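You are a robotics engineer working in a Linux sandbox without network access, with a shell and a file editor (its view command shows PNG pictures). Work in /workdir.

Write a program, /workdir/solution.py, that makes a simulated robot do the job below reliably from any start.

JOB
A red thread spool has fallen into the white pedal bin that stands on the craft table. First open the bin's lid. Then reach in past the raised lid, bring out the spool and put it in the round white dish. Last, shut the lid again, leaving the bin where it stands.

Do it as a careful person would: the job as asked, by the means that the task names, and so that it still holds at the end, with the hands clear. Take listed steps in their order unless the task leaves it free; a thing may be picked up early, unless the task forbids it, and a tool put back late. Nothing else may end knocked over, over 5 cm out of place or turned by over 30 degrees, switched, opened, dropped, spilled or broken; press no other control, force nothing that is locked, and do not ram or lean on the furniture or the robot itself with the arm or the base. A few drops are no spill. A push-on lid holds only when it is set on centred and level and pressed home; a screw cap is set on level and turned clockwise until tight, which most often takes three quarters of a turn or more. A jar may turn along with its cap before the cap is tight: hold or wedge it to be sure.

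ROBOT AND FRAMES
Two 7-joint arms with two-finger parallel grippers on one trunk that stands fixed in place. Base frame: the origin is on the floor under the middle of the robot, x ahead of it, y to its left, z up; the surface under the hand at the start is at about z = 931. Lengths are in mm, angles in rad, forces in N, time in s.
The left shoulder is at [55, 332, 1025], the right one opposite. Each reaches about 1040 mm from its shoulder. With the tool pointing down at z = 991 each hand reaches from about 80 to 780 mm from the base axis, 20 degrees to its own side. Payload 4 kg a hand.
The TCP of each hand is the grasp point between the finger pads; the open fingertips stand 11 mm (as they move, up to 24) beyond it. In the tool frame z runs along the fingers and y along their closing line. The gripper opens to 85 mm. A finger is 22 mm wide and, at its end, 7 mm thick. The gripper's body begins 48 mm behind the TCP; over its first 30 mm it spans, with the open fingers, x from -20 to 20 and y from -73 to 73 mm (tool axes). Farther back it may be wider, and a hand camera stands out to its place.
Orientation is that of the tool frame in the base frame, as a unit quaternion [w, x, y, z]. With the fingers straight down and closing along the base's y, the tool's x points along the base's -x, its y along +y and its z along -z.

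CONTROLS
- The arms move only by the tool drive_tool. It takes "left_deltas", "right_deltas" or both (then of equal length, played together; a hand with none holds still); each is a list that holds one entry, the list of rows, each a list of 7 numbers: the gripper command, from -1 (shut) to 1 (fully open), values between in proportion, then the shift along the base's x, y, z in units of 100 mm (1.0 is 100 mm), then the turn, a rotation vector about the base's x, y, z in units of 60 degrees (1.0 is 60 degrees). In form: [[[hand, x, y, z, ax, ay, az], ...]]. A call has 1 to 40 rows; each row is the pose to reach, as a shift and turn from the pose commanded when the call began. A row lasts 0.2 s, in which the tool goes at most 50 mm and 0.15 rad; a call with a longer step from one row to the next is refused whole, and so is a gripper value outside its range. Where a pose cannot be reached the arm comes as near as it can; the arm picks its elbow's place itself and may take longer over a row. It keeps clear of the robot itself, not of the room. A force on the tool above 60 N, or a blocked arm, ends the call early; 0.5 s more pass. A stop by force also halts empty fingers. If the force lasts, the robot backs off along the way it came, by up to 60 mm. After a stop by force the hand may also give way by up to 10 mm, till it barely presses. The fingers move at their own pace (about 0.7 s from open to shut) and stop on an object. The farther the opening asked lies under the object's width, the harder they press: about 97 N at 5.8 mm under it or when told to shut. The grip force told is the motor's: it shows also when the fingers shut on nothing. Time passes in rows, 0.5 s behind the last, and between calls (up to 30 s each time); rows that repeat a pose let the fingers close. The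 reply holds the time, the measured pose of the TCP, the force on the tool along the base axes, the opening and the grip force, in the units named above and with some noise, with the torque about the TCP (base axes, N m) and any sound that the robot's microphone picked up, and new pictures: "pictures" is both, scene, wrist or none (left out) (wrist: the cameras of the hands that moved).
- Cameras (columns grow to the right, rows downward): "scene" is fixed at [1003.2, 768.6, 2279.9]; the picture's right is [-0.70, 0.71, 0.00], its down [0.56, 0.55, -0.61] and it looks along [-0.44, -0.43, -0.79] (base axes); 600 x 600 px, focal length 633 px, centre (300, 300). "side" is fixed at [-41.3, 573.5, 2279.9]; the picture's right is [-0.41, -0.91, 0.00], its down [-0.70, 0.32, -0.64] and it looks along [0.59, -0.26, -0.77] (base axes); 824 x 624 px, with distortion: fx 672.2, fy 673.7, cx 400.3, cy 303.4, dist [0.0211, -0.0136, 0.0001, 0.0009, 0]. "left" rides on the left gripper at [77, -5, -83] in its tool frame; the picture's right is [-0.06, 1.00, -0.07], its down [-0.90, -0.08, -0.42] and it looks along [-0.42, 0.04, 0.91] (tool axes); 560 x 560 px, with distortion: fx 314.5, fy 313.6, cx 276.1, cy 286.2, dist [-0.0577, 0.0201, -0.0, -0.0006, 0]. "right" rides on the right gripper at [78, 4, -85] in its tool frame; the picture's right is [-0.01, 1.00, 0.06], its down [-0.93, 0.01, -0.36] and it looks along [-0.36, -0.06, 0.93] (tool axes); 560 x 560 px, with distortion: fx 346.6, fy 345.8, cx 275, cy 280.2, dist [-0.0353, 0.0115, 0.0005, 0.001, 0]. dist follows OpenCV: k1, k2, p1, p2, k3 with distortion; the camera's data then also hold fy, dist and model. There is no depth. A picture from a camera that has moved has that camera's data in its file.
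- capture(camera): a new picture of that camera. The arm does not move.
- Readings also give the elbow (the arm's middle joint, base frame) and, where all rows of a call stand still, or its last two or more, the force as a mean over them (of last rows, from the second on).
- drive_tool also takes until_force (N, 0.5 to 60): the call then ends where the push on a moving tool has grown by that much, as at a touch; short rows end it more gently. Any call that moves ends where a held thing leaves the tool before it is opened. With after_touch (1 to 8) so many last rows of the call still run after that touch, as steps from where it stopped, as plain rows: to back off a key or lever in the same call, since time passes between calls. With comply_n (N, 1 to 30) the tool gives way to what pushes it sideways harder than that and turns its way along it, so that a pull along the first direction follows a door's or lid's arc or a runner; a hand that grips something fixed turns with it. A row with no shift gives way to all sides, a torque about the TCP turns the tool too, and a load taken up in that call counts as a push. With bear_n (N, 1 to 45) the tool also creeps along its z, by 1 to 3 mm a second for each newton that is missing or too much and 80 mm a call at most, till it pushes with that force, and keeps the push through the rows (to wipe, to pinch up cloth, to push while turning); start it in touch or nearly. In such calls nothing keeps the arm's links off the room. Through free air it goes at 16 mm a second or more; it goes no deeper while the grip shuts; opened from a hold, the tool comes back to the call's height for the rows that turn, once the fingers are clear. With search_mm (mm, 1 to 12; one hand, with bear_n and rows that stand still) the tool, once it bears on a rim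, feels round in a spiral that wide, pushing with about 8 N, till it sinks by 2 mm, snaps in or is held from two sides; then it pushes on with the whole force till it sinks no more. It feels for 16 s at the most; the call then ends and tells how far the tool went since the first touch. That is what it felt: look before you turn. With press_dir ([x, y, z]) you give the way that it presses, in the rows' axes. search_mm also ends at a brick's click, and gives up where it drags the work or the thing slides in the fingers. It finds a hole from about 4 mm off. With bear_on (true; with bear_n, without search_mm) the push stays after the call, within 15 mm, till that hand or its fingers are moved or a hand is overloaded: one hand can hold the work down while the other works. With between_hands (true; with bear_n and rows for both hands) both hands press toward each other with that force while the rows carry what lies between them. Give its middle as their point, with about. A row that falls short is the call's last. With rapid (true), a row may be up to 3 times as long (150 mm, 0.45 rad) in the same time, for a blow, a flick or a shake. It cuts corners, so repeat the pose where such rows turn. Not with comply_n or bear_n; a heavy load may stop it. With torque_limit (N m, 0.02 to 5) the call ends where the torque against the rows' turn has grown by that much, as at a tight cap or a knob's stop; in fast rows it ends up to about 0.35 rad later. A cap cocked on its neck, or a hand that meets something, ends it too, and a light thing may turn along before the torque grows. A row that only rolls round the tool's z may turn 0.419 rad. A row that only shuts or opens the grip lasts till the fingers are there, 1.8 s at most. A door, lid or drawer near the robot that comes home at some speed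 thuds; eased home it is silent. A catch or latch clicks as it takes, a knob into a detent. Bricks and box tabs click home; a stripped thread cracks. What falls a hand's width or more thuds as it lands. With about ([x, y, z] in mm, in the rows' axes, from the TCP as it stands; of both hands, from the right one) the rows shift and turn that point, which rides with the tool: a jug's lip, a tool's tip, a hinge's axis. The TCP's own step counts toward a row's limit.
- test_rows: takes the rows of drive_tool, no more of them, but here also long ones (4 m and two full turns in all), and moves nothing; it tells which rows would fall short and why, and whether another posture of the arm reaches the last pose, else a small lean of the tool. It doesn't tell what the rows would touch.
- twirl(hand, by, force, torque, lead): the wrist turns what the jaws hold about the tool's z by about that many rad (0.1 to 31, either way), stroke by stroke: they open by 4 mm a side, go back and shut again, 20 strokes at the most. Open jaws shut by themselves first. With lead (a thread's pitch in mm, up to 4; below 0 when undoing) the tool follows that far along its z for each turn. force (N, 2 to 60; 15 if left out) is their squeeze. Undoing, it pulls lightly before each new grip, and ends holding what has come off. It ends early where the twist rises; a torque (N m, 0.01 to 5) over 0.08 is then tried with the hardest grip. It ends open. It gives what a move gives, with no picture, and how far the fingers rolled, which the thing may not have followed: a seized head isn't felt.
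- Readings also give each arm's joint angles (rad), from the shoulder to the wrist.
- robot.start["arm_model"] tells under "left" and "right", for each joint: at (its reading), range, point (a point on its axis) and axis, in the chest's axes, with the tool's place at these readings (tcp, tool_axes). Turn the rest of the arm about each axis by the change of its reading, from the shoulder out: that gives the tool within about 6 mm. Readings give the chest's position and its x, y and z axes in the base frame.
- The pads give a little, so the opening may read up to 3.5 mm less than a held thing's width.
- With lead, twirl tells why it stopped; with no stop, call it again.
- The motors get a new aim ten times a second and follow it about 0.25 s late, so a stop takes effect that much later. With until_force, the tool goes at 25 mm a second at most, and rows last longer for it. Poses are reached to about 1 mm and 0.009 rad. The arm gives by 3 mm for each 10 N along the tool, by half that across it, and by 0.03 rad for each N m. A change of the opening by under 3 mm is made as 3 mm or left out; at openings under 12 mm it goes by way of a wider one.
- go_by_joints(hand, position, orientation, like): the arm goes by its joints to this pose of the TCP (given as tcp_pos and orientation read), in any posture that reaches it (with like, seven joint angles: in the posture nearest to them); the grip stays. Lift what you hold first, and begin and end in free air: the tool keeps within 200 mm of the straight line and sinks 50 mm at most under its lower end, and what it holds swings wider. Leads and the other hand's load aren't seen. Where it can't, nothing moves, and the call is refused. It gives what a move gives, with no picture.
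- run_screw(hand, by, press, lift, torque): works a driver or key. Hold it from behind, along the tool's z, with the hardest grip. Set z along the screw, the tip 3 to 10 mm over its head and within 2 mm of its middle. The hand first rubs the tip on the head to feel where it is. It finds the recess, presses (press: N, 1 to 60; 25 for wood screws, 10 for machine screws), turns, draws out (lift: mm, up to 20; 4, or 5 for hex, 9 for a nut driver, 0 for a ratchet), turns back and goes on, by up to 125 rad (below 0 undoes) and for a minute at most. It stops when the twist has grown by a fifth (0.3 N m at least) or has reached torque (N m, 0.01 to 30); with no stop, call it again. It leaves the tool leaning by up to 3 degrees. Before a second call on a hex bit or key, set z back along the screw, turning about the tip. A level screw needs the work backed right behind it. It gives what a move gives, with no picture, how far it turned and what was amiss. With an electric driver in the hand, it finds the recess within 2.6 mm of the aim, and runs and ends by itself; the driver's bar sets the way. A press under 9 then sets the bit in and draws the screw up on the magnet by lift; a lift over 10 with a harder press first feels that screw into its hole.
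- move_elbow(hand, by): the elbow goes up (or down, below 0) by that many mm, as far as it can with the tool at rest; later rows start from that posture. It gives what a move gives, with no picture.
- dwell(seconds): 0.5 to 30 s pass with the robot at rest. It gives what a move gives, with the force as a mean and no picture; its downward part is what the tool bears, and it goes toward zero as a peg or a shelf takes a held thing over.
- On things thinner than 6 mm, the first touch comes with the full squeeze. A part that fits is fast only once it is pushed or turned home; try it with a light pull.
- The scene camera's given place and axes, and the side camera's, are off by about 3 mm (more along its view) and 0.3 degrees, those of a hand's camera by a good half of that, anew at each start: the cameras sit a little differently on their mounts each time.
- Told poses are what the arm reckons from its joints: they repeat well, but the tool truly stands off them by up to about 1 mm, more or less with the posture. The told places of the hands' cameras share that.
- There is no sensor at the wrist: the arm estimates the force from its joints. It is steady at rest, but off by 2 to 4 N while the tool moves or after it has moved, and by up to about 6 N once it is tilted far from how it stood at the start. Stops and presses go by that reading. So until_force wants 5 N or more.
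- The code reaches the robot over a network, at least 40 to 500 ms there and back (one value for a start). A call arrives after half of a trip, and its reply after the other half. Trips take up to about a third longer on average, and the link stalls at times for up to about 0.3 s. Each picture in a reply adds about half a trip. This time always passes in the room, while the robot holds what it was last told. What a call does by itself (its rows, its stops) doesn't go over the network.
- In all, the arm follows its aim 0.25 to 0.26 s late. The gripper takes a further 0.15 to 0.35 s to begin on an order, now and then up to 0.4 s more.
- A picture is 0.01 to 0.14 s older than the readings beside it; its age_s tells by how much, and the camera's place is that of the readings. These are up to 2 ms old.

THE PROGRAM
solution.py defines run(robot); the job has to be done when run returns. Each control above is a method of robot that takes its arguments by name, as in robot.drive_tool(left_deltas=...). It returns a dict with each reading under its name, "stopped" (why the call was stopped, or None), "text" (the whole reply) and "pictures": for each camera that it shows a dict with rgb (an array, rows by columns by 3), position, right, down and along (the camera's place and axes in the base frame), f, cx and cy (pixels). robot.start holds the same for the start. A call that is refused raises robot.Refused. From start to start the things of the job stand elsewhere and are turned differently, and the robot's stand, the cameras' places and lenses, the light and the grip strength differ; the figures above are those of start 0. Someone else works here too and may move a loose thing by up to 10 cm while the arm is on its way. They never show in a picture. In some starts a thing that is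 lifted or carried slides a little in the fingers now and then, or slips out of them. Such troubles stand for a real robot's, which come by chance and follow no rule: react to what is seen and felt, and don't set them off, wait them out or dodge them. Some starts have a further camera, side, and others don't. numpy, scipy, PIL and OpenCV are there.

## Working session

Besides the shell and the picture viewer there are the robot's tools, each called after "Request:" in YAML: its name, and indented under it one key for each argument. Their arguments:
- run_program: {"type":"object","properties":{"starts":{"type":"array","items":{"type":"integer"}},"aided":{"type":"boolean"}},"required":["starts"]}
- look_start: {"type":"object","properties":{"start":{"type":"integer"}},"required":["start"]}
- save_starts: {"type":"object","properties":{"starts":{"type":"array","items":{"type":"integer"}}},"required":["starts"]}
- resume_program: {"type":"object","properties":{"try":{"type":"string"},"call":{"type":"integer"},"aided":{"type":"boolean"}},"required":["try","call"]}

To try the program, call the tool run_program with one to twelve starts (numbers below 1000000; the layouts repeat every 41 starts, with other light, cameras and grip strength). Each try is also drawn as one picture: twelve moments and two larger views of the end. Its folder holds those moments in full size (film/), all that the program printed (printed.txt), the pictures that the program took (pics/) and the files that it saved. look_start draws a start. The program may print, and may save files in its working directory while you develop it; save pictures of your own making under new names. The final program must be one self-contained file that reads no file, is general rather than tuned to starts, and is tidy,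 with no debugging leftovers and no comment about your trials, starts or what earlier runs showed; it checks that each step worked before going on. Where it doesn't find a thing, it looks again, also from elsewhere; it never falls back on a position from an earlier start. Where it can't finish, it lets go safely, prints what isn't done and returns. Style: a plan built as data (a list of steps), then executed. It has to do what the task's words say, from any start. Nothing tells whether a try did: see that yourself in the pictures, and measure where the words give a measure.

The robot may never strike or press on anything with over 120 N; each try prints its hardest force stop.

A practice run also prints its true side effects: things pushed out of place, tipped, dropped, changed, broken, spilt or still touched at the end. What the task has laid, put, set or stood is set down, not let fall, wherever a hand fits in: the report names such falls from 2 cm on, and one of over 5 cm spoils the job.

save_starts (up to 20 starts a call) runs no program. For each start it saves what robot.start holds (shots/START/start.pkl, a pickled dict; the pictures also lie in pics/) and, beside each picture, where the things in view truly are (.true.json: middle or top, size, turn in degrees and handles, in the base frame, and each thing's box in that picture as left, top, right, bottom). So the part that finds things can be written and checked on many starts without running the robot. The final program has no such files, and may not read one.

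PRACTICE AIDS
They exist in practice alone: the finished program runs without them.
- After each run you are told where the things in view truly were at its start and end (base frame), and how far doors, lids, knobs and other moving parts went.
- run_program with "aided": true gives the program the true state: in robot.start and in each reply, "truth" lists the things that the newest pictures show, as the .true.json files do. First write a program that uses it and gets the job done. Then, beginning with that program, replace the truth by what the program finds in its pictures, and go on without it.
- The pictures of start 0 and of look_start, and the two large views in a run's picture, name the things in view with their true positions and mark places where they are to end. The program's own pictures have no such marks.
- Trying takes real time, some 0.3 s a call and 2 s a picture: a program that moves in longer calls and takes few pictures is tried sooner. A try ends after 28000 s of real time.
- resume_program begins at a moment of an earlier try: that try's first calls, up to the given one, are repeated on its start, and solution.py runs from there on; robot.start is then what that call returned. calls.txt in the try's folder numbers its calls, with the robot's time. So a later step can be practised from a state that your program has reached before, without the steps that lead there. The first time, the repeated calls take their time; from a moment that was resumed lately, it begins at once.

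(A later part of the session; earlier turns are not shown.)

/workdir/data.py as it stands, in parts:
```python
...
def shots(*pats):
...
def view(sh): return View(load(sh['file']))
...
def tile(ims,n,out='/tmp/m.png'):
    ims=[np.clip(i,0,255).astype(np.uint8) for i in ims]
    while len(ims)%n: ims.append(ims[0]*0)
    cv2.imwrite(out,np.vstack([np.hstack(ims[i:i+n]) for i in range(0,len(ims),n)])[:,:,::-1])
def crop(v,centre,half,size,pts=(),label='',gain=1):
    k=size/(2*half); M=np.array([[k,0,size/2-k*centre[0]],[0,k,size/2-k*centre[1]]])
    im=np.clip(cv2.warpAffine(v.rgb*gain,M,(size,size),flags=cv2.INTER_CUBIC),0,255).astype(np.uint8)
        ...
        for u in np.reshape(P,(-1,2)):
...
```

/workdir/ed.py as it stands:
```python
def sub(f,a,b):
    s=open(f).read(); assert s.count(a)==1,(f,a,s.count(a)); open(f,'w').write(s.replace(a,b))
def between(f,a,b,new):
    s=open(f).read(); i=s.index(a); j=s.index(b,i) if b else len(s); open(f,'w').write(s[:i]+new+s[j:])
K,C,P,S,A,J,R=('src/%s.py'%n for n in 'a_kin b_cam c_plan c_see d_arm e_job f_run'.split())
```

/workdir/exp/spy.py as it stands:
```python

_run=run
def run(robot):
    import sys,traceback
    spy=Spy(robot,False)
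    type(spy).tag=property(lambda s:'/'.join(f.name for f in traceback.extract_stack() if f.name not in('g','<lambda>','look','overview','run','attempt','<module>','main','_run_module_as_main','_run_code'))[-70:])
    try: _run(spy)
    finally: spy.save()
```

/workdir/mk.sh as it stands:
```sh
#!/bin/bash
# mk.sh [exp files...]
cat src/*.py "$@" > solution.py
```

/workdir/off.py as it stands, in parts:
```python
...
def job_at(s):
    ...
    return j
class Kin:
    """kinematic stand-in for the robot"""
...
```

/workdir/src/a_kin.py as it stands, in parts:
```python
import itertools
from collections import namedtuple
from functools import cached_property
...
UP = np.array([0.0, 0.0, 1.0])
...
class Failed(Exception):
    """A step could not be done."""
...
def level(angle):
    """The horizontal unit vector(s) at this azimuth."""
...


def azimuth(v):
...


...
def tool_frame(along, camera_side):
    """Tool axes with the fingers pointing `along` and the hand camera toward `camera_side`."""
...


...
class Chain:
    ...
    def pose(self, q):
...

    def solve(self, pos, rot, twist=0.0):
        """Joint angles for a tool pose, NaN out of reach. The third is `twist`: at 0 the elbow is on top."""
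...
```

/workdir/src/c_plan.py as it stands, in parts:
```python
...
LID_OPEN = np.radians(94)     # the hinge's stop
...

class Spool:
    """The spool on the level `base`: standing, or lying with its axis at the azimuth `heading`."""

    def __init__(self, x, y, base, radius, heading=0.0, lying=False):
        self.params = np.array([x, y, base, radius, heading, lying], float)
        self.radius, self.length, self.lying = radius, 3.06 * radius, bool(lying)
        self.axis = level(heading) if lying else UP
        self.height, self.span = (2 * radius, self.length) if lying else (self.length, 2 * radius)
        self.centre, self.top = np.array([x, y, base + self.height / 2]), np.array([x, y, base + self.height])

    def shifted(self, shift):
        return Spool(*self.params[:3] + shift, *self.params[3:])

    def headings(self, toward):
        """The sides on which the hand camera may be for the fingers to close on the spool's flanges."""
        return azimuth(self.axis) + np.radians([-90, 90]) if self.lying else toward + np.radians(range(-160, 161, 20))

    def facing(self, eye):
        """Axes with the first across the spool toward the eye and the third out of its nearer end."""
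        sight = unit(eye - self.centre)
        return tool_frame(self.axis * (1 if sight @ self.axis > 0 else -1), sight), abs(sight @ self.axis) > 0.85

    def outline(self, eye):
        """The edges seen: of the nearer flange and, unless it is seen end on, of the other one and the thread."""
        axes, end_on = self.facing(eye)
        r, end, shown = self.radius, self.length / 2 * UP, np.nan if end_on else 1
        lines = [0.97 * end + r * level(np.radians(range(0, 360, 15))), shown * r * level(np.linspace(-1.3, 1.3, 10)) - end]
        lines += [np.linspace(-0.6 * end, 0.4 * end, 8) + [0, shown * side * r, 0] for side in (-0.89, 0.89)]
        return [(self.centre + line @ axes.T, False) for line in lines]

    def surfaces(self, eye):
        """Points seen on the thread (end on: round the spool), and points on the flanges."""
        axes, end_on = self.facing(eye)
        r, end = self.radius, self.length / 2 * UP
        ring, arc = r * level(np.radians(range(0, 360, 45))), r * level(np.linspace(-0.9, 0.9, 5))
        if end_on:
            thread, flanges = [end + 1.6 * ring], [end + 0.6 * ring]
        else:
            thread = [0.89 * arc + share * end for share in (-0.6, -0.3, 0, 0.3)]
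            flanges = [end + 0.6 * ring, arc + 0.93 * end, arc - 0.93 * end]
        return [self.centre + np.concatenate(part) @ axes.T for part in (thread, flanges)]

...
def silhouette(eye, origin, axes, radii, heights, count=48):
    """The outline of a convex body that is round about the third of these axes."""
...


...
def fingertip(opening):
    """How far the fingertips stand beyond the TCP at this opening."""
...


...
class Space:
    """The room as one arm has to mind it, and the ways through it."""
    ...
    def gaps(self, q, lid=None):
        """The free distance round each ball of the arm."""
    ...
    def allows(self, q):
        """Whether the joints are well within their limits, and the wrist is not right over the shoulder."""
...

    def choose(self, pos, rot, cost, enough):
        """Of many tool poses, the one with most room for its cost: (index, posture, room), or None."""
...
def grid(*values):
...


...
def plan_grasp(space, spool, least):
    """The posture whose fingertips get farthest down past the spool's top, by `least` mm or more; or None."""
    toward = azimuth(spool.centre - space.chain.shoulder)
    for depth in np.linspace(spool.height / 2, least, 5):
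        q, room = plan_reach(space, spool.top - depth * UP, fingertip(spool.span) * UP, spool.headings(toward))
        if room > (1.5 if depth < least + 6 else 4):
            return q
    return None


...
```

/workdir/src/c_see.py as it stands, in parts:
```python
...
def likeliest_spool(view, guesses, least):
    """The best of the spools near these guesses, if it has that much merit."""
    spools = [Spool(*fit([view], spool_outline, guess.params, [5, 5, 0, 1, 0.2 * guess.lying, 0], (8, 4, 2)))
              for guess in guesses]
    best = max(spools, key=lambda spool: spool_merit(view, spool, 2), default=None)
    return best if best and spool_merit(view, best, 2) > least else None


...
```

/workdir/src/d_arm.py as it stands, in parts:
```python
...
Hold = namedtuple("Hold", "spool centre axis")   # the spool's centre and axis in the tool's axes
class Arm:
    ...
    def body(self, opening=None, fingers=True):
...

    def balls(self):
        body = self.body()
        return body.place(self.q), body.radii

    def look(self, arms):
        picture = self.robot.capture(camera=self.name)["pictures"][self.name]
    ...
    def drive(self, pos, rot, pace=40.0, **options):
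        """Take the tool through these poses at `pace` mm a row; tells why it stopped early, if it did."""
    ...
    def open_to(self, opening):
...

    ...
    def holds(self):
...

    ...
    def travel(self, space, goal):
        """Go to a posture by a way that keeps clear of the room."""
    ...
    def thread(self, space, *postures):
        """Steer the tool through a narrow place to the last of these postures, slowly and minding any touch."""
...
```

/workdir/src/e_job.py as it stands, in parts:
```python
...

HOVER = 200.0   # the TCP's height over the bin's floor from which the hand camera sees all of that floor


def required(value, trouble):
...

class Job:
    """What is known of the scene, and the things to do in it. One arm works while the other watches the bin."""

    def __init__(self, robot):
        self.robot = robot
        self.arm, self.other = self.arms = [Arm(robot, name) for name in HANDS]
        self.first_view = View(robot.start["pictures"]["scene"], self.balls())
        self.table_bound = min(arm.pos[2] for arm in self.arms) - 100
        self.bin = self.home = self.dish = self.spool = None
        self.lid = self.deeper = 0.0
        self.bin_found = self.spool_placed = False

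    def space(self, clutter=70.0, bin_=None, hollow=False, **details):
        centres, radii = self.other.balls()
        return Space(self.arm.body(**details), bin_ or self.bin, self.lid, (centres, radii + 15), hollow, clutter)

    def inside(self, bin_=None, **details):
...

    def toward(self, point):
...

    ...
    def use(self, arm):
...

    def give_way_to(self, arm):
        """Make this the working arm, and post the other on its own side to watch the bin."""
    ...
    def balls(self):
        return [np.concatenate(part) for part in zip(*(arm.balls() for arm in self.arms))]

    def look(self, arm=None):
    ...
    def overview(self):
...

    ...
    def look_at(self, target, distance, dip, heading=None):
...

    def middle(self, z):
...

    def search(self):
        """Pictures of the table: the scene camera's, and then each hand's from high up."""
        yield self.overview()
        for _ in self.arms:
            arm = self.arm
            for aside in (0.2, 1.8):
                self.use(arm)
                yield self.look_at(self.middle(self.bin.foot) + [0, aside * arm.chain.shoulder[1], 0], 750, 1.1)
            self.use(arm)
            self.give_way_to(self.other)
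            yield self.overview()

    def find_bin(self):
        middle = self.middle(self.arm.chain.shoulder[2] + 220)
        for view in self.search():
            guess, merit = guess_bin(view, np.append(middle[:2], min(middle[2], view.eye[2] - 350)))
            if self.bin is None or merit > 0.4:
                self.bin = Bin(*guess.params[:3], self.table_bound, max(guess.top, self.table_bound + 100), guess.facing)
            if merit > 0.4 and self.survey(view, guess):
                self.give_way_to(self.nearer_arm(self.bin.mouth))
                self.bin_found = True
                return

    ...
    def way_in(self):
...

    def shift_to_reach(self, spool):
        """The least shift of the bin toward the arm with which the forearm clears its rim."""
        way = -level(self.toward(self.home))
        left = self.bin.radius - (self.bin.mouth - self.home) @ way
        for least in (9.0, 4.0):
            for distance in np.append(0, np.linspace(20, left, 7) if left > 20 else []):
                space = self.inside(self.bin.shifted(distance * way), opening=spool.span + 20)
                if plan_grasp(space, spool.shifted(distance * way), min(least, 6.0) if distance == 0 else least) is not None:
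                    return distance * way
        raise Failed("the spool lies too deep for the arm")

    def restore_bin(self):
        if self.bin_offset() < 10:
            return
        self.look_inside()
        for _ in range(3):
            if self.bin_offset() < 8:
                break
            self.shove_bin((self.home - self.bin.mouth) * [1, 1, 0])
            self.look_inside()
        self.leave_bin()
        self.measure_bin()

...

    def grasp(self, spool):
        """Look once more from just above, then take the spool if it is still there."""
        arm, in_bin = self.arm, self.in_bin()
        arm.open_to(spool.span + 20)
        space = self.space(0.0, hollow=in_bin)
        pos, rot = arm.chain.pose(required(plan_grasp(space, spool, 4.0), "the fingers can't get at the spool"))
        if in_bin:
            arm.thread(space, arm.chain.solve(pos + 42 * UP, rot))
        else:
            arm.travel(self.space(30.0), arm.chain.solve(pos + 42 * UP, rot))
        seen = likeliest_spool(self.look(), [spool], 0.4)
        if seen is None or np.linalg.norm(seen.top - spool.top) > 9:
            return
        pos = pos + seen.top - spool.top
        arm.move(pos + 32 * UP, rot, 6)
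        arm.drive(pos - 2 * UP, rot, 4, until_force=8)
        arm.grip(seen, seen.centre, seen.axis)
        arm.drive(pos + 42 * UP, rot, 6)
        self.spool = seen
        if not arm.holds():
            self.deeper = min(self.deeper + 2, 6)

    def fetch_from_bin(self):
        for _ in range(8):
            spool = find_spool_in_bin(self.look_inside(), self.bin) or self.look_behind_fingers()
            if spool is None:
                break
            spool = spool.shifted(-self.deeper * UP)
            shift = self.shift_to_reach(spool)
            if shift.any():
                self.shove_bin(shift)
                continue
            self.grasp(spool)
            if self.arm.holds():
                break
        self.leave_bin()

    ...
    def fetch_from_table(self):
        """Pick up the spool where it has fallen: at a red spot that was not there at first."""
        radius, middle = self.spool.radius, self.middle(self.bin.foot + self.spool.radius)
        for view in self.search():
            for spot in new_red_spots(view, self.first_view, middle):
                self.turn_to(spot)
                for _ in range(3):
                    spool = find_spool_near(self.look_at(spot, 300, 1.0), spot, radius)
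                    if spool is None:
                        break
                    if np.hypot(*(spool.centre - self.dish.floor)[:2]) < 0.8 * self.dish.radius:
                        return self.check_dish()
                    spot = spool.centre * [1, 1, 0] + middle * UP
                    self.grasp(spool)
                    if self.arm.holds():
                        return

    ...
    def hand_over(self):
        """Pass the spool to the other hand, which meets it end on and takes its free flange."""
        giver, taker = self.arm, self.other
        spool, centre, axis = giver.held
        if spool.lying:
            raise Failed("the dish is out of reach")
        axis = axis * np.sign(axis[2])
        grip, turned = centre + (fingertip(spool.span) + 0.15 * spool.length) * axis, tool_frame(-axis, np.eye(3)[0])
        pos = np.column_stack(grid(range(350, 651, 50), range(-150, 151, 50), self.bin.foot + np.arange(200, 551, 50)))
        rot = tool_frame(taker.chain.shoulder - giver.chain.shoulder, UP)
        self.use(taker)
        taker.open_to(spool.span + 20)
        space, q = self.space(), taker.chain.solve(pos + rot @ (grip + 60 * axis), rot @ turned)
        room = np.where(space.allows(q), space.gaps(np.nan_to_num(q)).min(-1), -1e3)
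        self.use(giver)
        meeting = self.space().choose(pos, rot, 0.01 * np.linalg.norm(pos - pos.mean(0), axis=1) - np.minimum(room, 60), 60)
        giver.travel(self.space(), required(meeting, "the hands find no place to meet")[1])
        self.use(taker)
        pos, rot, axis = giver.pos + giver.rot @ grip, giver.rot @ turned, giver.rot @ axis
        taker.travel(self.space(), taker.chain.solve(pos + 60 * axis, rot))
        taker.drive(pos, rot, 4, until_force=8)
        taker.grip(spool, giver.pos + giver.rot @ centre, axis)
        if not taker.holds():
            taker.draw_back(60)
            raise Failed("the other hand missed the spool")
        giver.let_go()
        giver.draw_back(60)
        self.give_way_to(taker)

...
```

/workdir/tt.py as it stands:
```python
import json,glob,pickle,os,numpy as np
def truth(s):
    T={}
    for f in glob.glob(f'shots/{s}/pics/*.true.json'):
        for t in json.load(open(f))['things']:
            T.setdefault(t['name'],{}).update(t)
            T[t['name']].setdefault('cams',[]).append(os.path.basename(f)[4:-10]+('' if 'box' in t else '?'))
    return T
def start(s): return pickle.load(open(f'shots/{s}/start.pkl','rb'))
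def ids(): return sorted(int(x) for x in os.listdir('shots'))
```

```bash
cd /workdir
python - <<'E'
from ed import *
between(P,'class Spool:','    def facing(self, eye):','''class Spool:
    """The spool on the level `base`: standing, or lying with its axis at the azimuth `heading`.

    The fingers take it by its flanges: a lying one from end to end, or across the flange at the `end` 1 or -1.
    """

    def __init__(self, x, y, base, radius, heading=0.0, lying=False, end=0):
        self.params = np.array([x, y, base, radius, heading, lying, end], float)
        self.radius, self.length, self.lying, self.end = radius, 3.06 * radius, bool(lying), end
        self.axis = level(heading) if lying else UP
        self.height = 2 * radius if lying else self.length
        self.span = self.length if lying and not end else 2 * radius
        self.centre = np.array([x, y, base + self.height / 2])
        self.top = self.centre + self.height / 2 * UP + 0.45 * end * self.length * self.axis

    def shifted(self, shift):
        return Spool(*self.params[:3] + shift, *self.params[3:])

    def grips(self):
        return [Spool(*self.params[:6], end) for end in ((0, 1, -1) if self.lying else (0,))]

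    def headings(self, toward):
        """The sides on which the hand camera may be for the fingers to close on the flanges."""
        if self.lying:
            return azimuth(self.axis) + np.radians([0, 180] if self.end else [-90, 90])
        return toward + np.radians(range(-160, 161, 20))

    def depths(self, least):
        """How far past the top the fingertips may go, farthest first, to have `least` mm or more in their grip."""
        if self.end:
            return self.radius + np.array([7.0, 3.0])
        return [depth for depth in (self.height / 2, 0.35 * self.height, 9, 6, 4, 1) if depth >= least]

''')
sub(P,'''    for depth in np.linspace(spool.height / 2, least, 5):
''','''    for depth in spool.depths(least):
''')
sub(P,"if room > (1.5 if depth < least + 6 else 4):","if room > (1.5 if depth < 10 else 4):")
sub(P,'"""The posture whose fingertips get farthest down past the spool\'s top, by `least` mm or more; or None."""','"""The posture whose fingertips get the deepest grip on the spool, of `least` mm or more; or None."""')
sub(S,"[5, 5, 0, 1, 0.2 * guess.lying, 0]","[5, 5, 0, 1, 0.2 * guess.lying, 0, 0]")
sub(P,'''    def outline(self, eye):
        return [silhouette(eye, self.foot''','''    def balls(self):
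        return self.rim - 6 * UP + (self.radius - 5) * level(np.radians(range(0, 360, 10))), np.full(36, 8.0)

    def outline(self, eye):
        return [silhouette(eye, self.foot''')
sub(J,'''    def space(self, clutter=70.0, bin_=None, hollow=False, **details):
        centres, radii = self.other.balls()
        return Space(self.arm.body(**details), bin_ or self.bin, self.lid, (centres, radii + 15), hollow, clutter)
''','''    def space(self, clutter=70.0, bin_=None, hollow=False, things=(), **details):
        centres, radii = self.other.balls()
        others = joined([(centres, radii + 15)] + [thing.balls() for thing in things])
        return Space(self.arm.body(**details), bin_ or self.bin, self.lid, others, hollow, clutter)
''')
sub(J,'''        return [np.concatenate(part) for part in zip(*(arm.balls() for arm in self.arms))]
''','''        return joined(arm.balls() for arm in self.arms)
''')
sub(J,'''class Job:
''','''def joined(sets_of_balls):
    return [np.concatenate(part) for part in zip(*sets_of_balls)]


class Job:
''')
between(J,'    def shift_to_reach','    def restore_bin','''    def shift_to_reach(self, spool):
        """The least shift of the bin toward the arm with which the forearm clears its rim."""
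        way = -level(self.toward(self.home))
        left = self.bin.radius - (self.bin.mouth - self.home) @ way
        distances = np.linspace(20, left, 7) if left > 20 else []
        for least, distance in [(6, 0), *itertools.product([9], distances), *itertools.product([4, 1], [0, *distances])]:
            for grip in spool.shifted(distance * way).grips():
                if plan_grasp(self.inside(self.bin.shifted(distance * way), opening=grip.span + PLAY), grip, least) is not None:
                    return distance * way
        raise Failed("the spool lies too deep for the arm")

''')
E
grep -n "span + 20" src/*.py
```

```text
src/e_job.py:279:        arm.open_to(spool.span + 20)
src/e_job.py:363:        taker.open_to(spool.span + 20)
```

```bash
cd /workdir && python - <<'E'
from data import *
sh=[x for x in shots('027_start26')]
sel=[x for x in sh if 'fetch_from_table' in x['tag'] or 'put_spool' in x['tag']]
ims=[]
for x in sel:
    v=view(x); print(x['file'],x['tag'])
    ims.append(crop(v,np.array(v.rgb.shape[1::-1])/2,v.rgb.shape[0]/2,400,label=x['tag'][-30:]))
tile(ims,4)
E
```

```text
runs/027_start26/pics/069_scene fetch_spool/fetch_from_table/search
runs/027_start26/pics/071_left fetch_spool/fetch_from_table/look_at
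runs/027_start26/pics/074_left fetch_spool/fetch_from_table/search/look_at
runs/027_start26/pics/076_left fetch_spool/fetch_from_table/look_at
runs/027_start26/pics/080_left fetch_spool/fetch_from_table/grasp
runs/027_start26/pics/088_left put_spool
runs/027_start26/pics/095_left put_spool/check_dish/look_at
```

View /tmp/m.png

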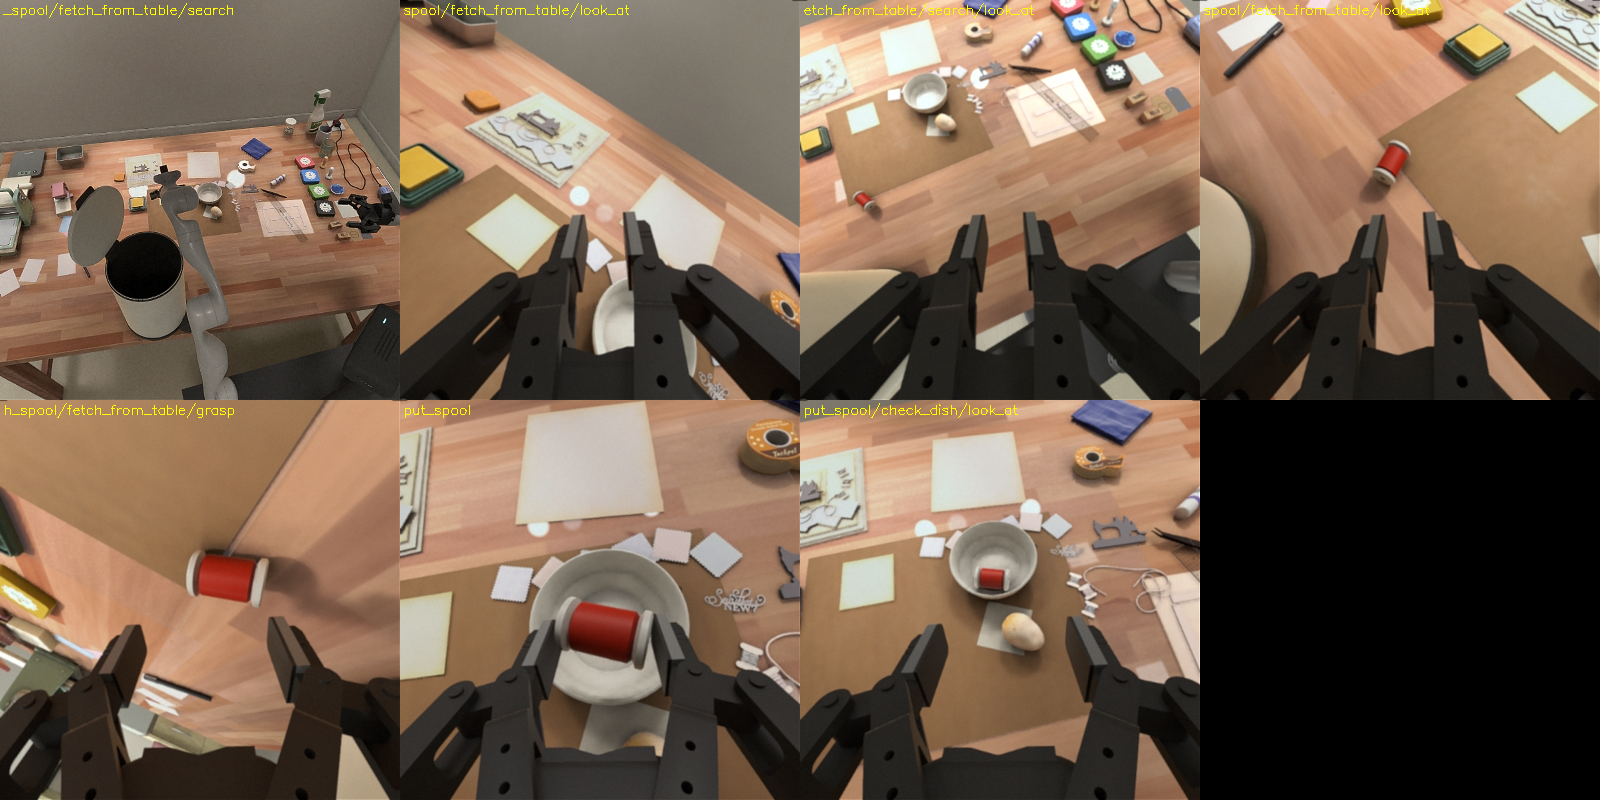

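```bash
cd /workdir && python - <<'E'
from ed import *
sub(J,'''HOVER = 200.0   # the TCP's height over the bin's floor from which the hand camera sees all of that floor
''','''HOVER = 200.0   # the TCP's height over the bin's floor from which the hand camera sees all of that floor
PLAY = 20.0     # how much wider than the spool the fingers open to go round it
''')
sub(J,"        self.lid = self.deeper = 0.0\n","        self.lid, self.misses = 0.0, 0\n")
between(J,'    def grasp(self, spool):','    def fetch_from_bin','''    def grasp(self, spool):
        """Look once more from just above, then take the spool if it is still there; after a miss, by another grip."""
        arm, in_bin = self.arm, self.in_bin()
        spaces = [(grip, self.space(0.0, None, in_bin, [self.dish], opening=grip.span + PLAY)) for grip in spool.grips()]
        ways = [(grip, space, q) for grip, space in spaces if (q := plan_grasp(space, grip, 1)) is not None]
        if not ways:
            raise Failed("the fingers can't get at the spool")
        spool, space, q = ways[self.misses % len(ways)]
        pos, rot = arm.chain.pose(q)
        arm.open_to(spool.span + PLAY)
        if in_bin:
            arm.thread(space, arm.chain.solve(pos + 42 * UP, rot))
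        else:
            arm.travel(self.space(30.0), arm.chain.solve(pos + 42 * UP, rot))
        seen = likeliest_spool(self.look(), [spool], 0.4)
        if seen is None or np.linalg.norm(seen.top - spool.top) > 9:
            return
        self.spool, pos = seen, pos + seen.top - spool.top
        if not arm.drive(pos + 32 * UP, rot, 6, until_force=8):
            arm.drive(pos - 2 * UP, rot, 4, until_force=8)
        if arm.pos[2] < seen.top[2] + fingertip(seen.span) + 3:
            arm.grip(seen, seen.centre, seen.axis)
        arm.drive(pos + 42 * UP, rot, 6)
        self.misses += not arm.holds()

''')
sub(J,"spool = spool.shifted(-self.deeper * UP)","spool = spool.shifted(-min(2 * self.misses, 6) * UP)")
sub(J,"taker.open_to(spool.span + 20)","taker.open_to(spool.span + PLAY)")
sub(J,'''        radius, middle = self.spool.radius, self.middle(self.bin.foot + self.spool.radius)
        for view in self.search():
''','''        radius, middle = self.spool.radius, self.middle(self.bin.foot + self.spool.radius)
        for view in self.search(np.append(self.arm.pos[:2], middle[2])):
''')
between(J,'    def search(self):','    def find_bin','''    def search(self, *likely):
        """Pictures of the table: of the likely places, the scene camera's, and then each hand's from high up."""
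        for place in likely:
            with contextlib.suppress(Failed):
                yield self.look_at(place, 480, 1.25)
        yield self.overview()
        for arm, idle in itertools.permutations([self.arm, self.other]):
            for aside in (0.2, 1.8):
                self.use(arm)
                with contextlib.suppress(Failed):
                    yield self.look_at(self.middle(self.bin.foot) + [0, aside * arm.chain.shoulder[1], 0], 750, 1.1)
            self.give_way_to(idle)
            yield self.overview()

''')
sub(K,'import itertools\n','import contextlib\nimport itertools\n')
between(J,'        pos = np.column_stack(grid(range(350','        giver.travel(','''        *pos, swerve = grid(range(400, 751, 50), range(-350, 351, 50), self.bin.foot + np.array([140, 200, 300, 400, 500]),
                            np.radians((-20, 0, 20)))
        pos, rot = np.column_stack(pos), tool_frame(level(azimuth(taker.chain.shoulder - giver.chain.shoulder) + swerve), UP)
        exposure = 0.1 * np.hypot(pos[:, 0] - self.dish.rim[0], pos[:, 2] - self.bin.foot) + 0.1 * pos[:, 2]
        self.use(taker)
        taker.open_to(spool.span + PLAY)
        space, q = self.space(), taker.chain.solve(pos + rot @ (grip + 60 * axis), rot @ turned)
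        room = np.where(space.allows(q), space.gaps(np.nan_to_num(q)).min(-1), -1e3)
        self.use(giver)
        meeting = self.space().choose(pos, rot, exposure - 3 * np.minimum(room, 30), 30)
''')
E
cat > /tmp/ho.py <<'E'
import sys; sys.path.insert(0,'/workdir')
from off import *
for s in (19,21,9,3):
    j=job_at(s); B=j.bin; j.lid=LID_OPEN; k=Kin(start(s)); j.robot=k
    for a in j.arms: a.robot=k
    j.give_way_to(j.arm); j.arm.open_to(48); j.arm.travel(j.space(),j.way_in()[0])
    sp=Spool(0,0,0,15); j.arm.open_to(19); j.arm.held=Hold(sp,np.array([0,0,24.]),np.array([0,0,-1.]))
    f=k.go_by_joints
    def g(**kw):
        print('  ',kw['hand'],np.round(kw['position']),np.round(kw['like'],2)); return f(**kw)
    k.go_by_joints=g
    print(s,B.params,j.dish.rim); t=time.time()
    try: j.hand_over()
    except Failed as e: print('FAILED',e)
    print(time.time()-t)
E
python /tmp/ho.py
```

```text
19 [ 634.    282.    122.    950.   1295.     -2.38] [1001.   -109.    990.06]
   left [ 572.  143. 1370.] [ 0.17  0.39 -0.    0.44 -0.32  1.79  0.32]
   left [ 518. -225. 1191.] [ 0.44  0.91 -0.    0.76 -1.38  1.53  1.6 ]
   left [ 550. -250. 1150.] [ 0.45  1.03  0.    0.83 -1.6   1.47  1.87]
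   right [ 511. -359. 1158.] [-0.75  0.6   0.    1.72 -1.3   1.86  2.37]
   right [ 511. -358. 1150.] [-0.75  0.62  0.    1.72 -1.29  1.85  2.38]
   left [ 489. -158. 1360.] [ 0.35  0.67  0.01  0.86 -1.54  1.59  1.82]
   left [ 409.  388. 1370.] [-1.15 -0.21  0.    1.71 -1.28  1.69  1.51]
0.542771577835083
21 [ 517.    511.    128.5   971.   1358.     -1.81] [ 902.    181.   1007.65]
   left [ 586.  362. 1425.] [-0.26  0.24  0.    0.58 -0.33  1.62  0.33]
   left [ 681.  -61. 1212.] [ 0.13  0.86  0.    0.83 -1.42  1.43  1.63]
   left [ 700. -100. 1171.] [ 0.18  0.98  0.    0.87 -1.62  1.39  1.86]
   right [ 700. -214. 1172.] [-0.3   1.04  0.    0.75 -1.51  1.86  1.8 ]
   left [ 660.  -28. 1132.] [ 0.1   0.87  0.01  0.99 -1.34  1.48  1.63]
   left [ 394.  405. 1412.] [ 0.48 -0.33  0.    1.35  0.8   1.51 -0.77]
   left [ 383.  429. 1419.] [ 0.48 -0.35  0.    1.39  0.88  1.52 -0.85]
0.5770652294158936
9 [ 667.  -236.   115.   788.  1086.     3.1] [ 707.   -560.    820.18]
   right [ 698.  -82. 1154.] [ 0.23  0.64  0.    0.74 -0.31  1.36  0.36]
   right [550. 300. 988.] [ 0.52  1.31  0.    0.74 -1.65  1.42  2.05]
   left [512. 408. 989.] [-0.82  0.97  0.    1.64 -1.16  1.8   2.67]
   right [ 562.  233. 1137.] [ 0.42  1.05  0.01  0.84 -1.61  1.5   2.1 ]
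   right [ 636.   60. 1197.] [ 0.14  0.81  0.01  1.1  -1.56  1.49  2.12]
   right [ 408. -384. 1159.] [-1.15 -0.11  0.    2.33 -1.29  1.43  2.23]
0.6056792736053467
3 [ 654.   -133.    125.    797.   1137.     -2.54] [ 746.   -447.    829.18]
   right [ 638. -300. 1208.] [0.06 0.37 0.   0.95 0.01 1.41 0.61]
   right [ 580. -316. 1121.] [-0.06  0.42  0.    1.11 -0.14  1.51  1.05]
   right [ 482. -267. 1036.] [-0.21  0.52  0.    1.38 -0.5   1.63  1.79]
   right [ 450. -200.  997.] [-0.43  0.88  0.    1.92 -1.16  1.71  2.83]
   left [451. -86. 997.] [ 0.26  0.86  0.    2.01 -1.82  1.5   2.87]
   right [ 412. -363. 1218.] [-1.07  0.09  0.    2.1  -1.27  1.74  2.23]
0.6230802536010742
```

```bash
cd /workdir && ./mk.sh exp/common.py exp/spy.py && python -c "import solution" && echo ok
```

```text
ok
```

Request:
run_program:
  starts: [42,43,44,46,47,48,49,50,52,53,54,55]

```text
start 42: the program ran to its end; ended at 195 s after 81 calls; force stops 0; side effects: none; picture: runs/028_start42/film.png
truly, at the start (base frame, mm): pedal bin lid middle [624.0, 270.0, 1217.0], turned to -0.0 degrees (shut 0.0, open 94.0); white sorting dish middle [945.0, 64.0, 866.0], turned -95.0 degrees; pedal middle [493.0, 173.0, 886.0], turned to 0.0 degrees (shut 0.0, open 6.0); pedal bin middle [625.0, 271.0, 1023.0], turned -53.0 degrees
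truly, at the end (base frame, mm): pedal bin lid middle [625.0, 270.0, 1217.0], turned to -0.0 degrees (shut 0.0, open 94.0); thread spool middle [934.0, 64.0, 867.0], turned 105.0 degrees; white sorting dish middle [943.0, 64.0, 866.0], turned -95.0 degrees
truly, parts that move: pedal bin lid turns from 0 (shut) to 94 (open) degrees: -0 at the start, -0 to 94 on the way, -0 at the end; pedal turns from 0 (shut) to 6 (open) degrees: 0 at the start, 0 to 1 on the way, 0 at the end
The job is done.

start 43: the program ran to its end; ended at 176 s after 69 calls; force stops 0; side effects: none; picture: runs/028_start43/film.png
truly, at the start (base frame, mm): pedal bin lid middle [602.0, 436.0, 1234.0], turned to -0.0 degrees (shut 0.0, open 94.0); white sorting dish middle [863.0, 218.0, 891.0], turned 19.0 degrees; pedal middle [577.0, 288.0, 912.0], turned to -0.0 degrees (shut 0.0, open 6.0); pedal bin middle [602.0, 437.0, 1045.0], turned -9.0 degrees; hello stamp middle [734.0, -409.0, 886.0], turned -90.0 degrees
truly, at the end (base frame, mm): pedal bin lid middle [602.0, 436.0, 1234.0], turned to -0.0 degrees (shut 0.0, open 94.0); thread spool middle [874.0, 218.0, 898.0], turned -91.0 degrees; white sorting dish middle [863.0, 218.0, 891.0], turned 19.0 degrees; pedal middle [577.0, 288.0, 912.0], turned to -0.0 degrees (shut 0.0, open 6.0); pedal bin middle [602.0, 437.0, 1045.0], turned -9.0 degrees
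truly, parts that move: pedal bin lid turns from 0 (shut) to 94 (open) degrees: -0 at the start, -0 to 94 on the way, -0 at the end; pedal turns from 0 (shut) to 6 (open) degrees: -0 at the start, -0 to -0 on the way, -0 at the end
The job is done.

start 44: the program ran to its end; ended at 195 s after 76 calls; force stops 0; side effects: none; picture: runs/028_start44/film.png
truly, at the start (base frame, mm): pedal bin lid middle [654.0, -133.0, 1155.0], turned to -0.0 degrees (shut 0.0, open 94.0); white sorting dish middle [746.0, -447.0, 814.0], turned 8.0 degrees; pedal middle [531.0, -218.0, 835.0], turned to 0.0 degrees (shut 0.0, open 6.0); pedal bin middle [654.0, -133.0, 967.0], turned -56.0 degrees
truly, at the end (base frame, mm): pedal bin lid middle [654.0, -134.0, 1155.0], turned to -0.0 degrees (shut 0.0, open 94.0); thread spool middle [747.0, -448.0, 821.0], turned 163.0 degrees; white sorting dish middle [746.0, -447.0, 814.0], turned 8.0 degrees; pedal middle [531.0, -217.0, 835.0], turned to 0.0 degrees (shut 0.0, open 6.0); pedal bin middle [655.0, -133.0, 967.0], turned -56.0 degrees
truly, parts that move: pedal bin lid turns from 0 (shut) to 94 (open) degrees: -0 at the start, -0 to 94 on the way, -0 at the end; pedal turns from 0 (shut) to 6 (open) degrees: 0 at the start, 0 to 0.9 on the way, 0 at the end
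The job is done.

start 46: the program ran to its end; ended at 207 s after 76 calls; force stops 0; side effects: none; picture: runs/028_start46/film.png
truly, at the start (base frame, mm): pedal bin lid middle [601.0, 301.0, 1096.0], turned to -0.0 degrees (shut 0.0, open 94.0); white sorting dish middle [888.0, 149.0, 799.0], turned -41.0 degrees; pedal bin middle [602.0, 301.0, 931.0], turned -43.0 degrees; pedal middle [505.0, 198.0, 815.0], turned to -0.0 degrees (shut 0.0, open 6.0)
truly, at the end (base frame, mm): pedal bin lid middle [601.0, 301.0, 1096.0], turned to -0.0 degrees (shut 0.0, open 94.0); thread spool middle [874.0, 149.0, 799.0], turned 100.0 degrees; white sorting dish middle [887.0, 149.0, 799.0], turned -41.0 degrees
truly, parts that move: pedal bin lid turns from 0 (shut) to 94 (open) degrees: -0 at the start, -0 to 91.3 on the way, -0 at the end; pedal turns from 0 (shut) to 6 (open) degrees: -0 at the start, -0 to -0 on the way, -0 at the end
take the hands away: the hand fell short
The job is done.

start 47: the program ran to its end; ended at 198 s after 80 calls; force stops 0; side effects: none; picture: runs/028_start47/film.png
truly, at the start (base frame, mm): pedal bin lid middle [615.0, 311.0, 1162.0], turned to -0.0 degrees (shut 0.0, open 94.0); white sorting dish middle [906.0, 95.0, 829.0], turned -96.0 degrees; pedal bin middle [615.0, 312.0, 977.0], turned -32.0 degrees; pedal middle [540.0, 192.0, 849.0], turned to -0.0 degrees (shut 0.0, open 6.0); hello stamp middle [631.0, -533.0, 823.0], turned -98.0 degrees
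truly, at the end (base frame, mm): pedal bin lid middle [615.0, 311.0, 1162.0], turned to -0.0 degrees (shut 0.0, open 94.0); thread spool middle [898.0, 82.0, 829.0], turned 96.0 degrees; white sorting dish middle [904.0, 96.0, 829.0], turned -96.0 degrees
truly, parts that move: pedal bin lid turns from 0 (shut) to 94 (open) degrees: -0 at the start, -0 to 91.4 on the way, -0 at the end; pedal turns from 0 (shut) to 6 (open) degrees: -0 at the start, -0 to -0 on the way, -0 at the end
The job is done.

start 48: the program ran to its end; ended at 177 s after 71 calls; force stops 0; side effects: none; picture: runs/028_start48/film.png
truly, at the start (base frame, mm): pedal bin lid middle [620.0, 324.0, 1234.0], turned to -0.0 degrees (shut 0.0, open 94.0); white sorting dish middle [861.0, 150.0, 889.0], turned 148.0 degrees; pedal bin middle [621.0, 325.0, 1044.0], turned -17.0 degrees; pedal middle [579.0, 183.0, 910.0], turned to -0.0 degrees (shut 0.0, open 6.0); hello stamp middle [661.0, -504.0, 883.0], turned -97.0 degrees
truly, at the end (base frame, mm): pedal bin lid middle [620.0, 324.0, 1234.0], turned to -0.0 degrees (shut 0.0, open 94.0); thread spool middle [871.0, 153.0, 896.0], turned -62.0 degrees; white sorting dish middle [862.0, 150.0, 889.0], turned 148.0 degrees; pedal bin middle [621.0, 325.0, 1044.0], turned -17.0 degrees; pedal middle [579.0, 183.0, 910.0], turned to -0.0 degrees (shut 0.0, open 6.0)
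truly, parts that move: pedal bin lid turns from 0 (shut) to 94 (open) degrees: -0 at the start, -0 to 94 on the way, -0 at the end; pedal turns from 0 (shut) to 6 (open) degrees: -0 at the start, -0 to -0 on the way, -0 at the end
The job is done.

start 49: the program ran to its end; ended at 190 s after 76 calls; force stops 0; side effects: none; picture: runs/028_start49/film.png
truly, at the start (base frame, mm): pedal bin lid middle [598.0, 364.0, 1227.0], turned to -0.0 degrees (shut 0.0, open 94.0); white sorting dish middle [843.0, 150.0, 874.0], turned -93.0 degrees; pedal middle [518.0, 241.0, 897.0], turned to 0.0 degrees (shut 0.0, open 6.0); pedal bin middle [598.0, 364.0, 1033.0], turned -33.0 degrees; hello stamp middle [621.0, -468.0, 869.0], turned -98.0 degrees; brown powdered gift tag middle [630.0, -523.0, 858.0], turned -93.0 degrees; thanks stamp middle [678.0, -464.0, 869.0], turned -91.0 degrees; grey powdered gift tag middle [631.0, -570.0, 858.0], turned -97.0 degrees
truly, at the end (base frame, mm): pedal bin lid middle [598.0, 364.0, 1227.0], turned to -0.0 degrees (shut 0.0, open 94.0); thread spool middle [854.0, 150.0, 881.0], turned -65.0 degrees; white sorting dish middle [842.0, 150.0, 874.0], turned -93.0 degrees; pedal bin middle [598.0, 364.0, 1033.0], turned -33.0 degrees; pedal middle [518.0, 241.0, 897.0], turned to 0.0 degrees (shut 0.0, open 6.0)
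truly, parts that move: pedal bin lid turns from 0 (shut) to 94 (open) degrees: -0 at the start, -0 to 94 on the way, -0 at the end; pedal turns from 0 (shut) to 6 (open) degrees: 0 at the start, 0 to 0.3 on the way, 0 at the end
The job is done.

start 50: the program ran to its end; ended at 199 s after 72 calls; force stops 0; side effects: none; picture: runs/028_start50/film.png
truly, at the start (base frame, mm): pedal bin lid middle [666.0, -236.0, 1102.0], turned to -0.0 degrees (shut 0.0, open 94.0); white sorting dish middle [707.0, -560.0, 805.0], turned 104.0 degrees; pedal middle [529.0, -230.0, 822.0], turned to -0.0 degrees (shut 0.0, open 6.0); pedal bin middle [667.0, -236.0, 937.0], turned -93.0 degrees
truly, at the end (base frame, mm): pedal bin lid middle [666.0, -236.0, 1102.0], turned to -0.0 degrees (shut 0.0, open 94.0); thread spool middle [707.0, -561.0, 812.0], turned 180.0 degrees; white sorting dish middle [708.0, -560.0, 805.0], turned 104.0 degrees; pedal middle [529.0, -230.0, 822.0], turned to -0.0 degrees (shut 0.0, open 6.0)
truly, parts that move: pedal bin lid turns from 0 (shut) to 94 (open) degrees: -0 at the start, -0 to 91.8 on the way, -0 at the end; pedal turns from 0 (shut) to 6 (open) degrees: -0 at the start, -0 to -0 on the way, -0 at the end
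The job is done.

start 52: the program ran to its end; ended at 196 s after 79 calls; force stops 0; side effects: none; picture: runs/028_start52/film.png
truly, at the start (base frame, mm): pedal bin lid middle [589.0, 357.0, 1319.0], turned to -0.0 degrees (shut 0.0, open 94.0); white sorting dish middle [837.0, 182.0, 960.0], turned 173.0 degrees; pedal bin middle [590.0, 359.0, 1120.0], turned -19.0 degrees; pedal middle [539.0, 212.0, 980.0], turned to -0.0 degrees (shut 0.0, open 6.0); hello stamp middle [589.0, -555.0, 952.0], turned -100.0 degrees; thanks stamp middle [651.0, -553.0, 952.0], turned -93.0 degrees; brown powdered gift tag middle [597.0, -616.0, 940.0], turned -95.0 degrees; foam-taped card layer middle [762.0, -353.0, 942.0], turned -100.0 degrees; clear piercing ruler middle [762.0, -362.0, 944.0], turned -171.0 degrees; grey powdered gift tag middle [596.0, -669.0, 940.0], turned -99.0 degrees
truly, at the end (base frame, mm): pedal bin lid middle [589.0, 357.0, 1319.0], turned to -0.0 degrees (shut 0.0, open 94.0); thread spool middle [821.0, 186.0, 961.0], turned 102.0 degrees; white sorting dish middle [839.0, 182.0, 960.0], turned 173.0 degrees; pedal bin middle [590.0, 359.0, 1120.0], turned -19.0 degrees
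truly, parts that move: pedal bin lid turns from 0 (shut) to 94 (open) degrees: -0 at the start, -0 to 94 on the way, -0 at the end; pedal turns from 0 (shut) to 6 (open) degrees: -0 at the start, -0 to -0 on the way, -0 at the end
The job is done.

start 53: the program ran to its end; ended at 183 s after 74 calls; force stops 0; side effects: none; picture: runs/028_start53/film.png
truly, at the start (base frame, mm): pedal bin lid middle [625.0, 297.0, 1147.0], turned to -0.0 degrees (shut 0.0, open 94.0); white sorting dish middle [907.0, 34.0, 827.0], turned 155.0 degrees; pedal bin middle [626.0, 298.0, 970.0], turned -18.0 degrees; pedal middle [585.0, 170.0, 847.0], turned to -0.0 degrees (shut 0.0, open 6.0)
truly, at the end (base frame, mm): pedal bin lid middle [625.0, 297.0, 1147.0], turned to -0.0 degrees (shut 0.0, open 94.0); thread spool middle [922.0, 30.0, 834.0], turned -88.0 degrees; white sorting dish middle [906.0, 34.0, 827.0], turned 155.0 degrees
truly, parts that move: pedal bin lid turns from 0 (shut) to 94 (open) degrees: -0 at the start, -0 to 91.9 on the way, -0 at the end; pedal turns from 0 (shut) to 6 (open) degrees: -0 at the start, -0 to -0 on the way, -0 at the end
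The job is done.

start 54: the program ran to its end; ended at 258 s after 100 calls; force stops 0; side effects: none; picture: runs/028_start54/film.png
truly, at the start (base frame, mm): pedal bin lid middle [437.0, 692.0, 1378.0], turned to -0.0 degrees (shut 0.0, open 94.0); white sorting dish middle [752.0, 497.0, 1017.0], turned 123.0 degrees; pedal middle [334.0, 577.0, 1038.0], turned to -0.0 degrees (shut 0.0, open 6.0); pedal bin middle [438.0, 693.0, 1178.0], turned -42.0 degrees; hello stamp middle [637.0, -224.0, 1010.0], turned -88.0 degrees; brown powdered gift tag middle [658.0, -283.0, 997.0], turned -83.0 degrees; grey powdered gift tag middle [669.0, -336.0, 997.0], turned -87.0 degrees; thanks stamp middle [699.0, -207.0, 1010.0], turned -81.0 degrees
truly, at the end (base frame, mm): pedal bin lid middle [442.0, 691.0, 1378.0], turned to -0.0 degrees (shut 0.0, open 94.0); thread spool middle [761.0, 499.0, 1025.0], turned -131.0 degrees; white sorting dish middle [752.0, 496.0, 1017.0], turned 123.0 degrees; pedal middle [345.0, 570.0, 1038.0], turned to -0.0 degrees (shut 0.0, open 6.0); pedal bin middle [443.0, 692.0, 1178.0], turned -39.0 degrees
truly, parts that move: pedal bin lid turns from 0 (shut) to 94 (open) degrees: -0 at the start, -0 to 94 on the way, -0 at the end; pedal turns from 0 (shut) to 6 (open) degrees: -0 at the start, -0 to -0 on the way, -0 at the end
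The job is done.

start 55: the program ran to its end; ended at 202 s after 74 calls; force stops 0; side effects: none; picture: runs/028_start55/film.png
truly, at the start (base frame, mm): pedal bin lid middle [690.0, -234.0, 1110.0], turned to -0.0 degrees (shut 0.0, open 94.0); white sorting dish middle [771.0, -545.0, 801.0], turned -148.0 degrees; pedal middle [557.0, -265.0, 819.0], turned to -0.0 degrees (shut 0.0, open 6.0); pedal bin middle [691.0, -234.0, 939.0], turned -77.0 degrees
truly, at the end (base frame, mm): pedal bin lid middle [690.0, -234.0, 1110.0], turned to -0.0 degrees (shut 0.0, open 94.0); thread spool middle [771.0, -545.0, 809.0], turned -163.0 degrees; white sorting dish middle [771.0, -545.0, 801.0], turned -148.0 degrees; pedal middle [557.0, -265.0, 819.0], turned to -0.0 degrees (shut 0.0, open 6.0)
truly, parts that move: pedal bin lid turns from 0 (shut) to 94 (open) degrees: -0 at the start, -0 to 91.7 on the way, -0 at the end; pedal turns from 0 (shut) to 6 (open) degrees: -0 at the start, -0 to -0 on the way, -0 at the end
The job is done.
```

```bash
cd /workdir; cat > anom.sh <<'E'
#!/bin/bash
for d in runs/$1_start*; do grep -E "heard|stopped|REFUSED" $d/log.txt | grep -v "as much as was asked.*measured one *$" | sed -E 's/ q \[[^]]*\]//; s/; the commanded pose is now the measured one//' | cut -c1-190 | sed "s|^|${d##*start} |"; done
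E
chmod +x anom.sh; ./anom.sh 028; tail -12 runs/028_start46/log.txt | cut -c1-170
```

```text
42 54 drive l 15 t 140.3 [929.  62. 888.] F [-1.3, -0.4, -0.1] w 27.9 stopped in row 11 (left hand): the force on the tool changed by as much as was asked; the commanded pose now lies on the ro
43 45 drive l 15 t 127.8 [855. 222. 922.] F [2.9, 0.9, 1.8] w 24.5 stopped in row 12 (left hand): the force on the tool changed by as much as was asked; the commanded pose now lies on the row's
44 52 drive r 15 t 142.8 [ 745. -447.  845.] F [-1.5, -0.5, 1.6] w 23.9 stopped in row 12 (right hand): the force on the tool changed by as much as was asked; the commanded pose now lies on the
46 52 drive l 15 t 152.9 [873. 144. 826.] F [1.7, -2.6, -1.5] w 25.7 stopped in row 5 (left hand): the force on the tool changed by as much as was asked; the commanded pose now lies on the row'
46 go_by_joints REFUSED it found no way there; nothing moved [-0.48  0.16 -0.08  2.19  0.09  1.83  0.98]
46 go_by_joints REFUSED it found no way there; nothing moved [-0.15  0.26 -0.1   2.17  0.36  1.83  0.54]
46 go_by_joints REFUSED it found no way there; nothing moved [-0.48  0.16 -0.08  2.19  0.09  1.83  0.98]
47 52 drive l 15 t 140.9 [892.  95. 855.] F [2.6, 0.6, 2.4] w 25.6 stopped in row 13 (left hand): the force on the tool changed by as much as was asked; the commanded pose now lies on the row's
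47 go_by_joints REFUSED it found no way there; nothing moved [-0.4   0.05 -0.13  2.13  0.25  1.81  0.76]
47 go_by_joints REFUSED it found no way there; nothing moved [-0.4   0.05 -0.13  2.13  0.25  1.81  0.76]
48 45 drive l 15 t 120.9 [850. 145. 921.] F [1.7, -2.4, 2.0] w 25.2 stopped in row 11 (left hand): the force on the tool changed by as much as was asked; the commanded pose now lies on the row'
49 52 drive l 15 t 138.0 [833. 150. 904.] F [-1.1, 0.1, 2.6] w 23.8 stopped in row 10 (left hand): the force on the tool changed by as much as was asked; the commanded pose now lies on the row'
50 46 drive r 15 t 137.8 [ 706. -560.  835.] F [0.9, 0.3, 1.7] w 23.1 stopped in row 12 (right hand): the force on the tool changed by as much as was asked; the commanded pose now lies on the r
50 go_by_joints REFUSED it found no way there; nothing moved [ 0.27  0.16 -0.1   2.23 -0.24  1.52 -0.51]
50 go_by_joints REFUSED it found no way there; nothing moved [ 0.27  0.16 -0.1   2.23 -0.24  1.52 -0.51]
52 53 drive l 15 t 143.2 [825. 179. 996.] F [-1.9, 0.8, 1.1] w 30.5 stopped in row 12 (left hand): the force on the tool changed by as much as was asked; the commanded pose now lies on the row'
53 44 drive l 15 t 122.9 [896.  39. 853.] F [-1.3, -1.9, 2.7] w 24.4 stopped in row 13 (left hand): the force on the tool changed by as much as was asked; the commanded pose now lies on the row
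53 go_by_joints REFUSED it found no way there; nothing moved [-0.32  0.09 -0.17  2.17  0.37  1.75  0.65]
53 go_by_joints REFUSED it found no way there; nothing moved [-0.32  0.09 -0.17  2.17  0.37  1.75  0.65]
54 54 drive l 15 t 151.1 [ 742.  494. 1060.] F [-0.9, 0.3, 1.8] w 29.2 stopped in row 12 (left hand): the force on the tool changed by as much as was asked; the commanded pose now lies on the r
54 go_by_joints REFUSED it found no way there; nothing moved [-1.54  0.56 -0.    0.48 -1.64  1.35 -2.19]
55 46 drive r 15 t 135.6 [ 767. -544.  830.] F [0.1, -0.6, 1.2] w 25.0 stopped in row 9 (right hand): the force on the tool changed by as much as was asked; the commanded pose now lies on the r
55 go_by_joints REFUSED it found no way there; nothing moved [-1.07 -0.39  0.    2.38 -1.26  1.36  1.87]
65 drive l 7 t 190.3 [ 457.  164. 1101.] F [-2.0, -4.0, -2.7] w 56.4 q [ 1.03  0.62 -0.18  2.07  1.41  1.81 -1.13]  
66 capture scene shut_lid/swing_lid/measure_bin
67 capture right shut_lid/swing_lid/measure_bin
68 capture left shut_lid/swing_lid/measure_bin
69 go_by l  t 193.8 [ 418.  300. 1089.] F [-1.8, -1.6, -2.2] w 56.4 q [ 0.85  0.56 -0.15  2.11  1.16  1.8  -0.76]  
go_by_joints REFUSED it found no way there; nothing moved [-0.48  0.16 -0.08  2.19  0.09  1.83  0.98]
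70 go_by l  t 196.1 [ 320.  431. 1085.] F [-4.4, -3.5, -2.6] w 56.4 q [ 0.54  0.46 -0.11  2.13  0.89  1.8  -0.32]  
71 go_by l  t 198.2 [ 197.  472. 1076.] F [-1.4, -3.4, -1.4] w 56.4 q [ 0.19  0.36 -0.11  2.15  0.62  1.82  0.1 ]  
go_by_joints REFUSED it found no way there; nothing moved [-0.15  0.26 -0.1   2.17  0.36  1.83  0.54]
72 drive l 6 t 203.8 [ 103.  437. 1067.] F [-2.9, -1.4, -1.9] w 56.4 q [0.95 0.69 1.54 2.2  0.3  1.56 1.36]  
go_by_joints REFUSED it found no way there; nothing moved [-0.48  0.16 -0.08  2.19  0.09  1.83  0.98]
73 drive l 6 t 206.6 [  78.  401. 1064.] F [-0.7, -0.8, -0.3] w 56.4 q [0.8  0.94 1.84 2.21 0.17 1.59 1.96]  
```

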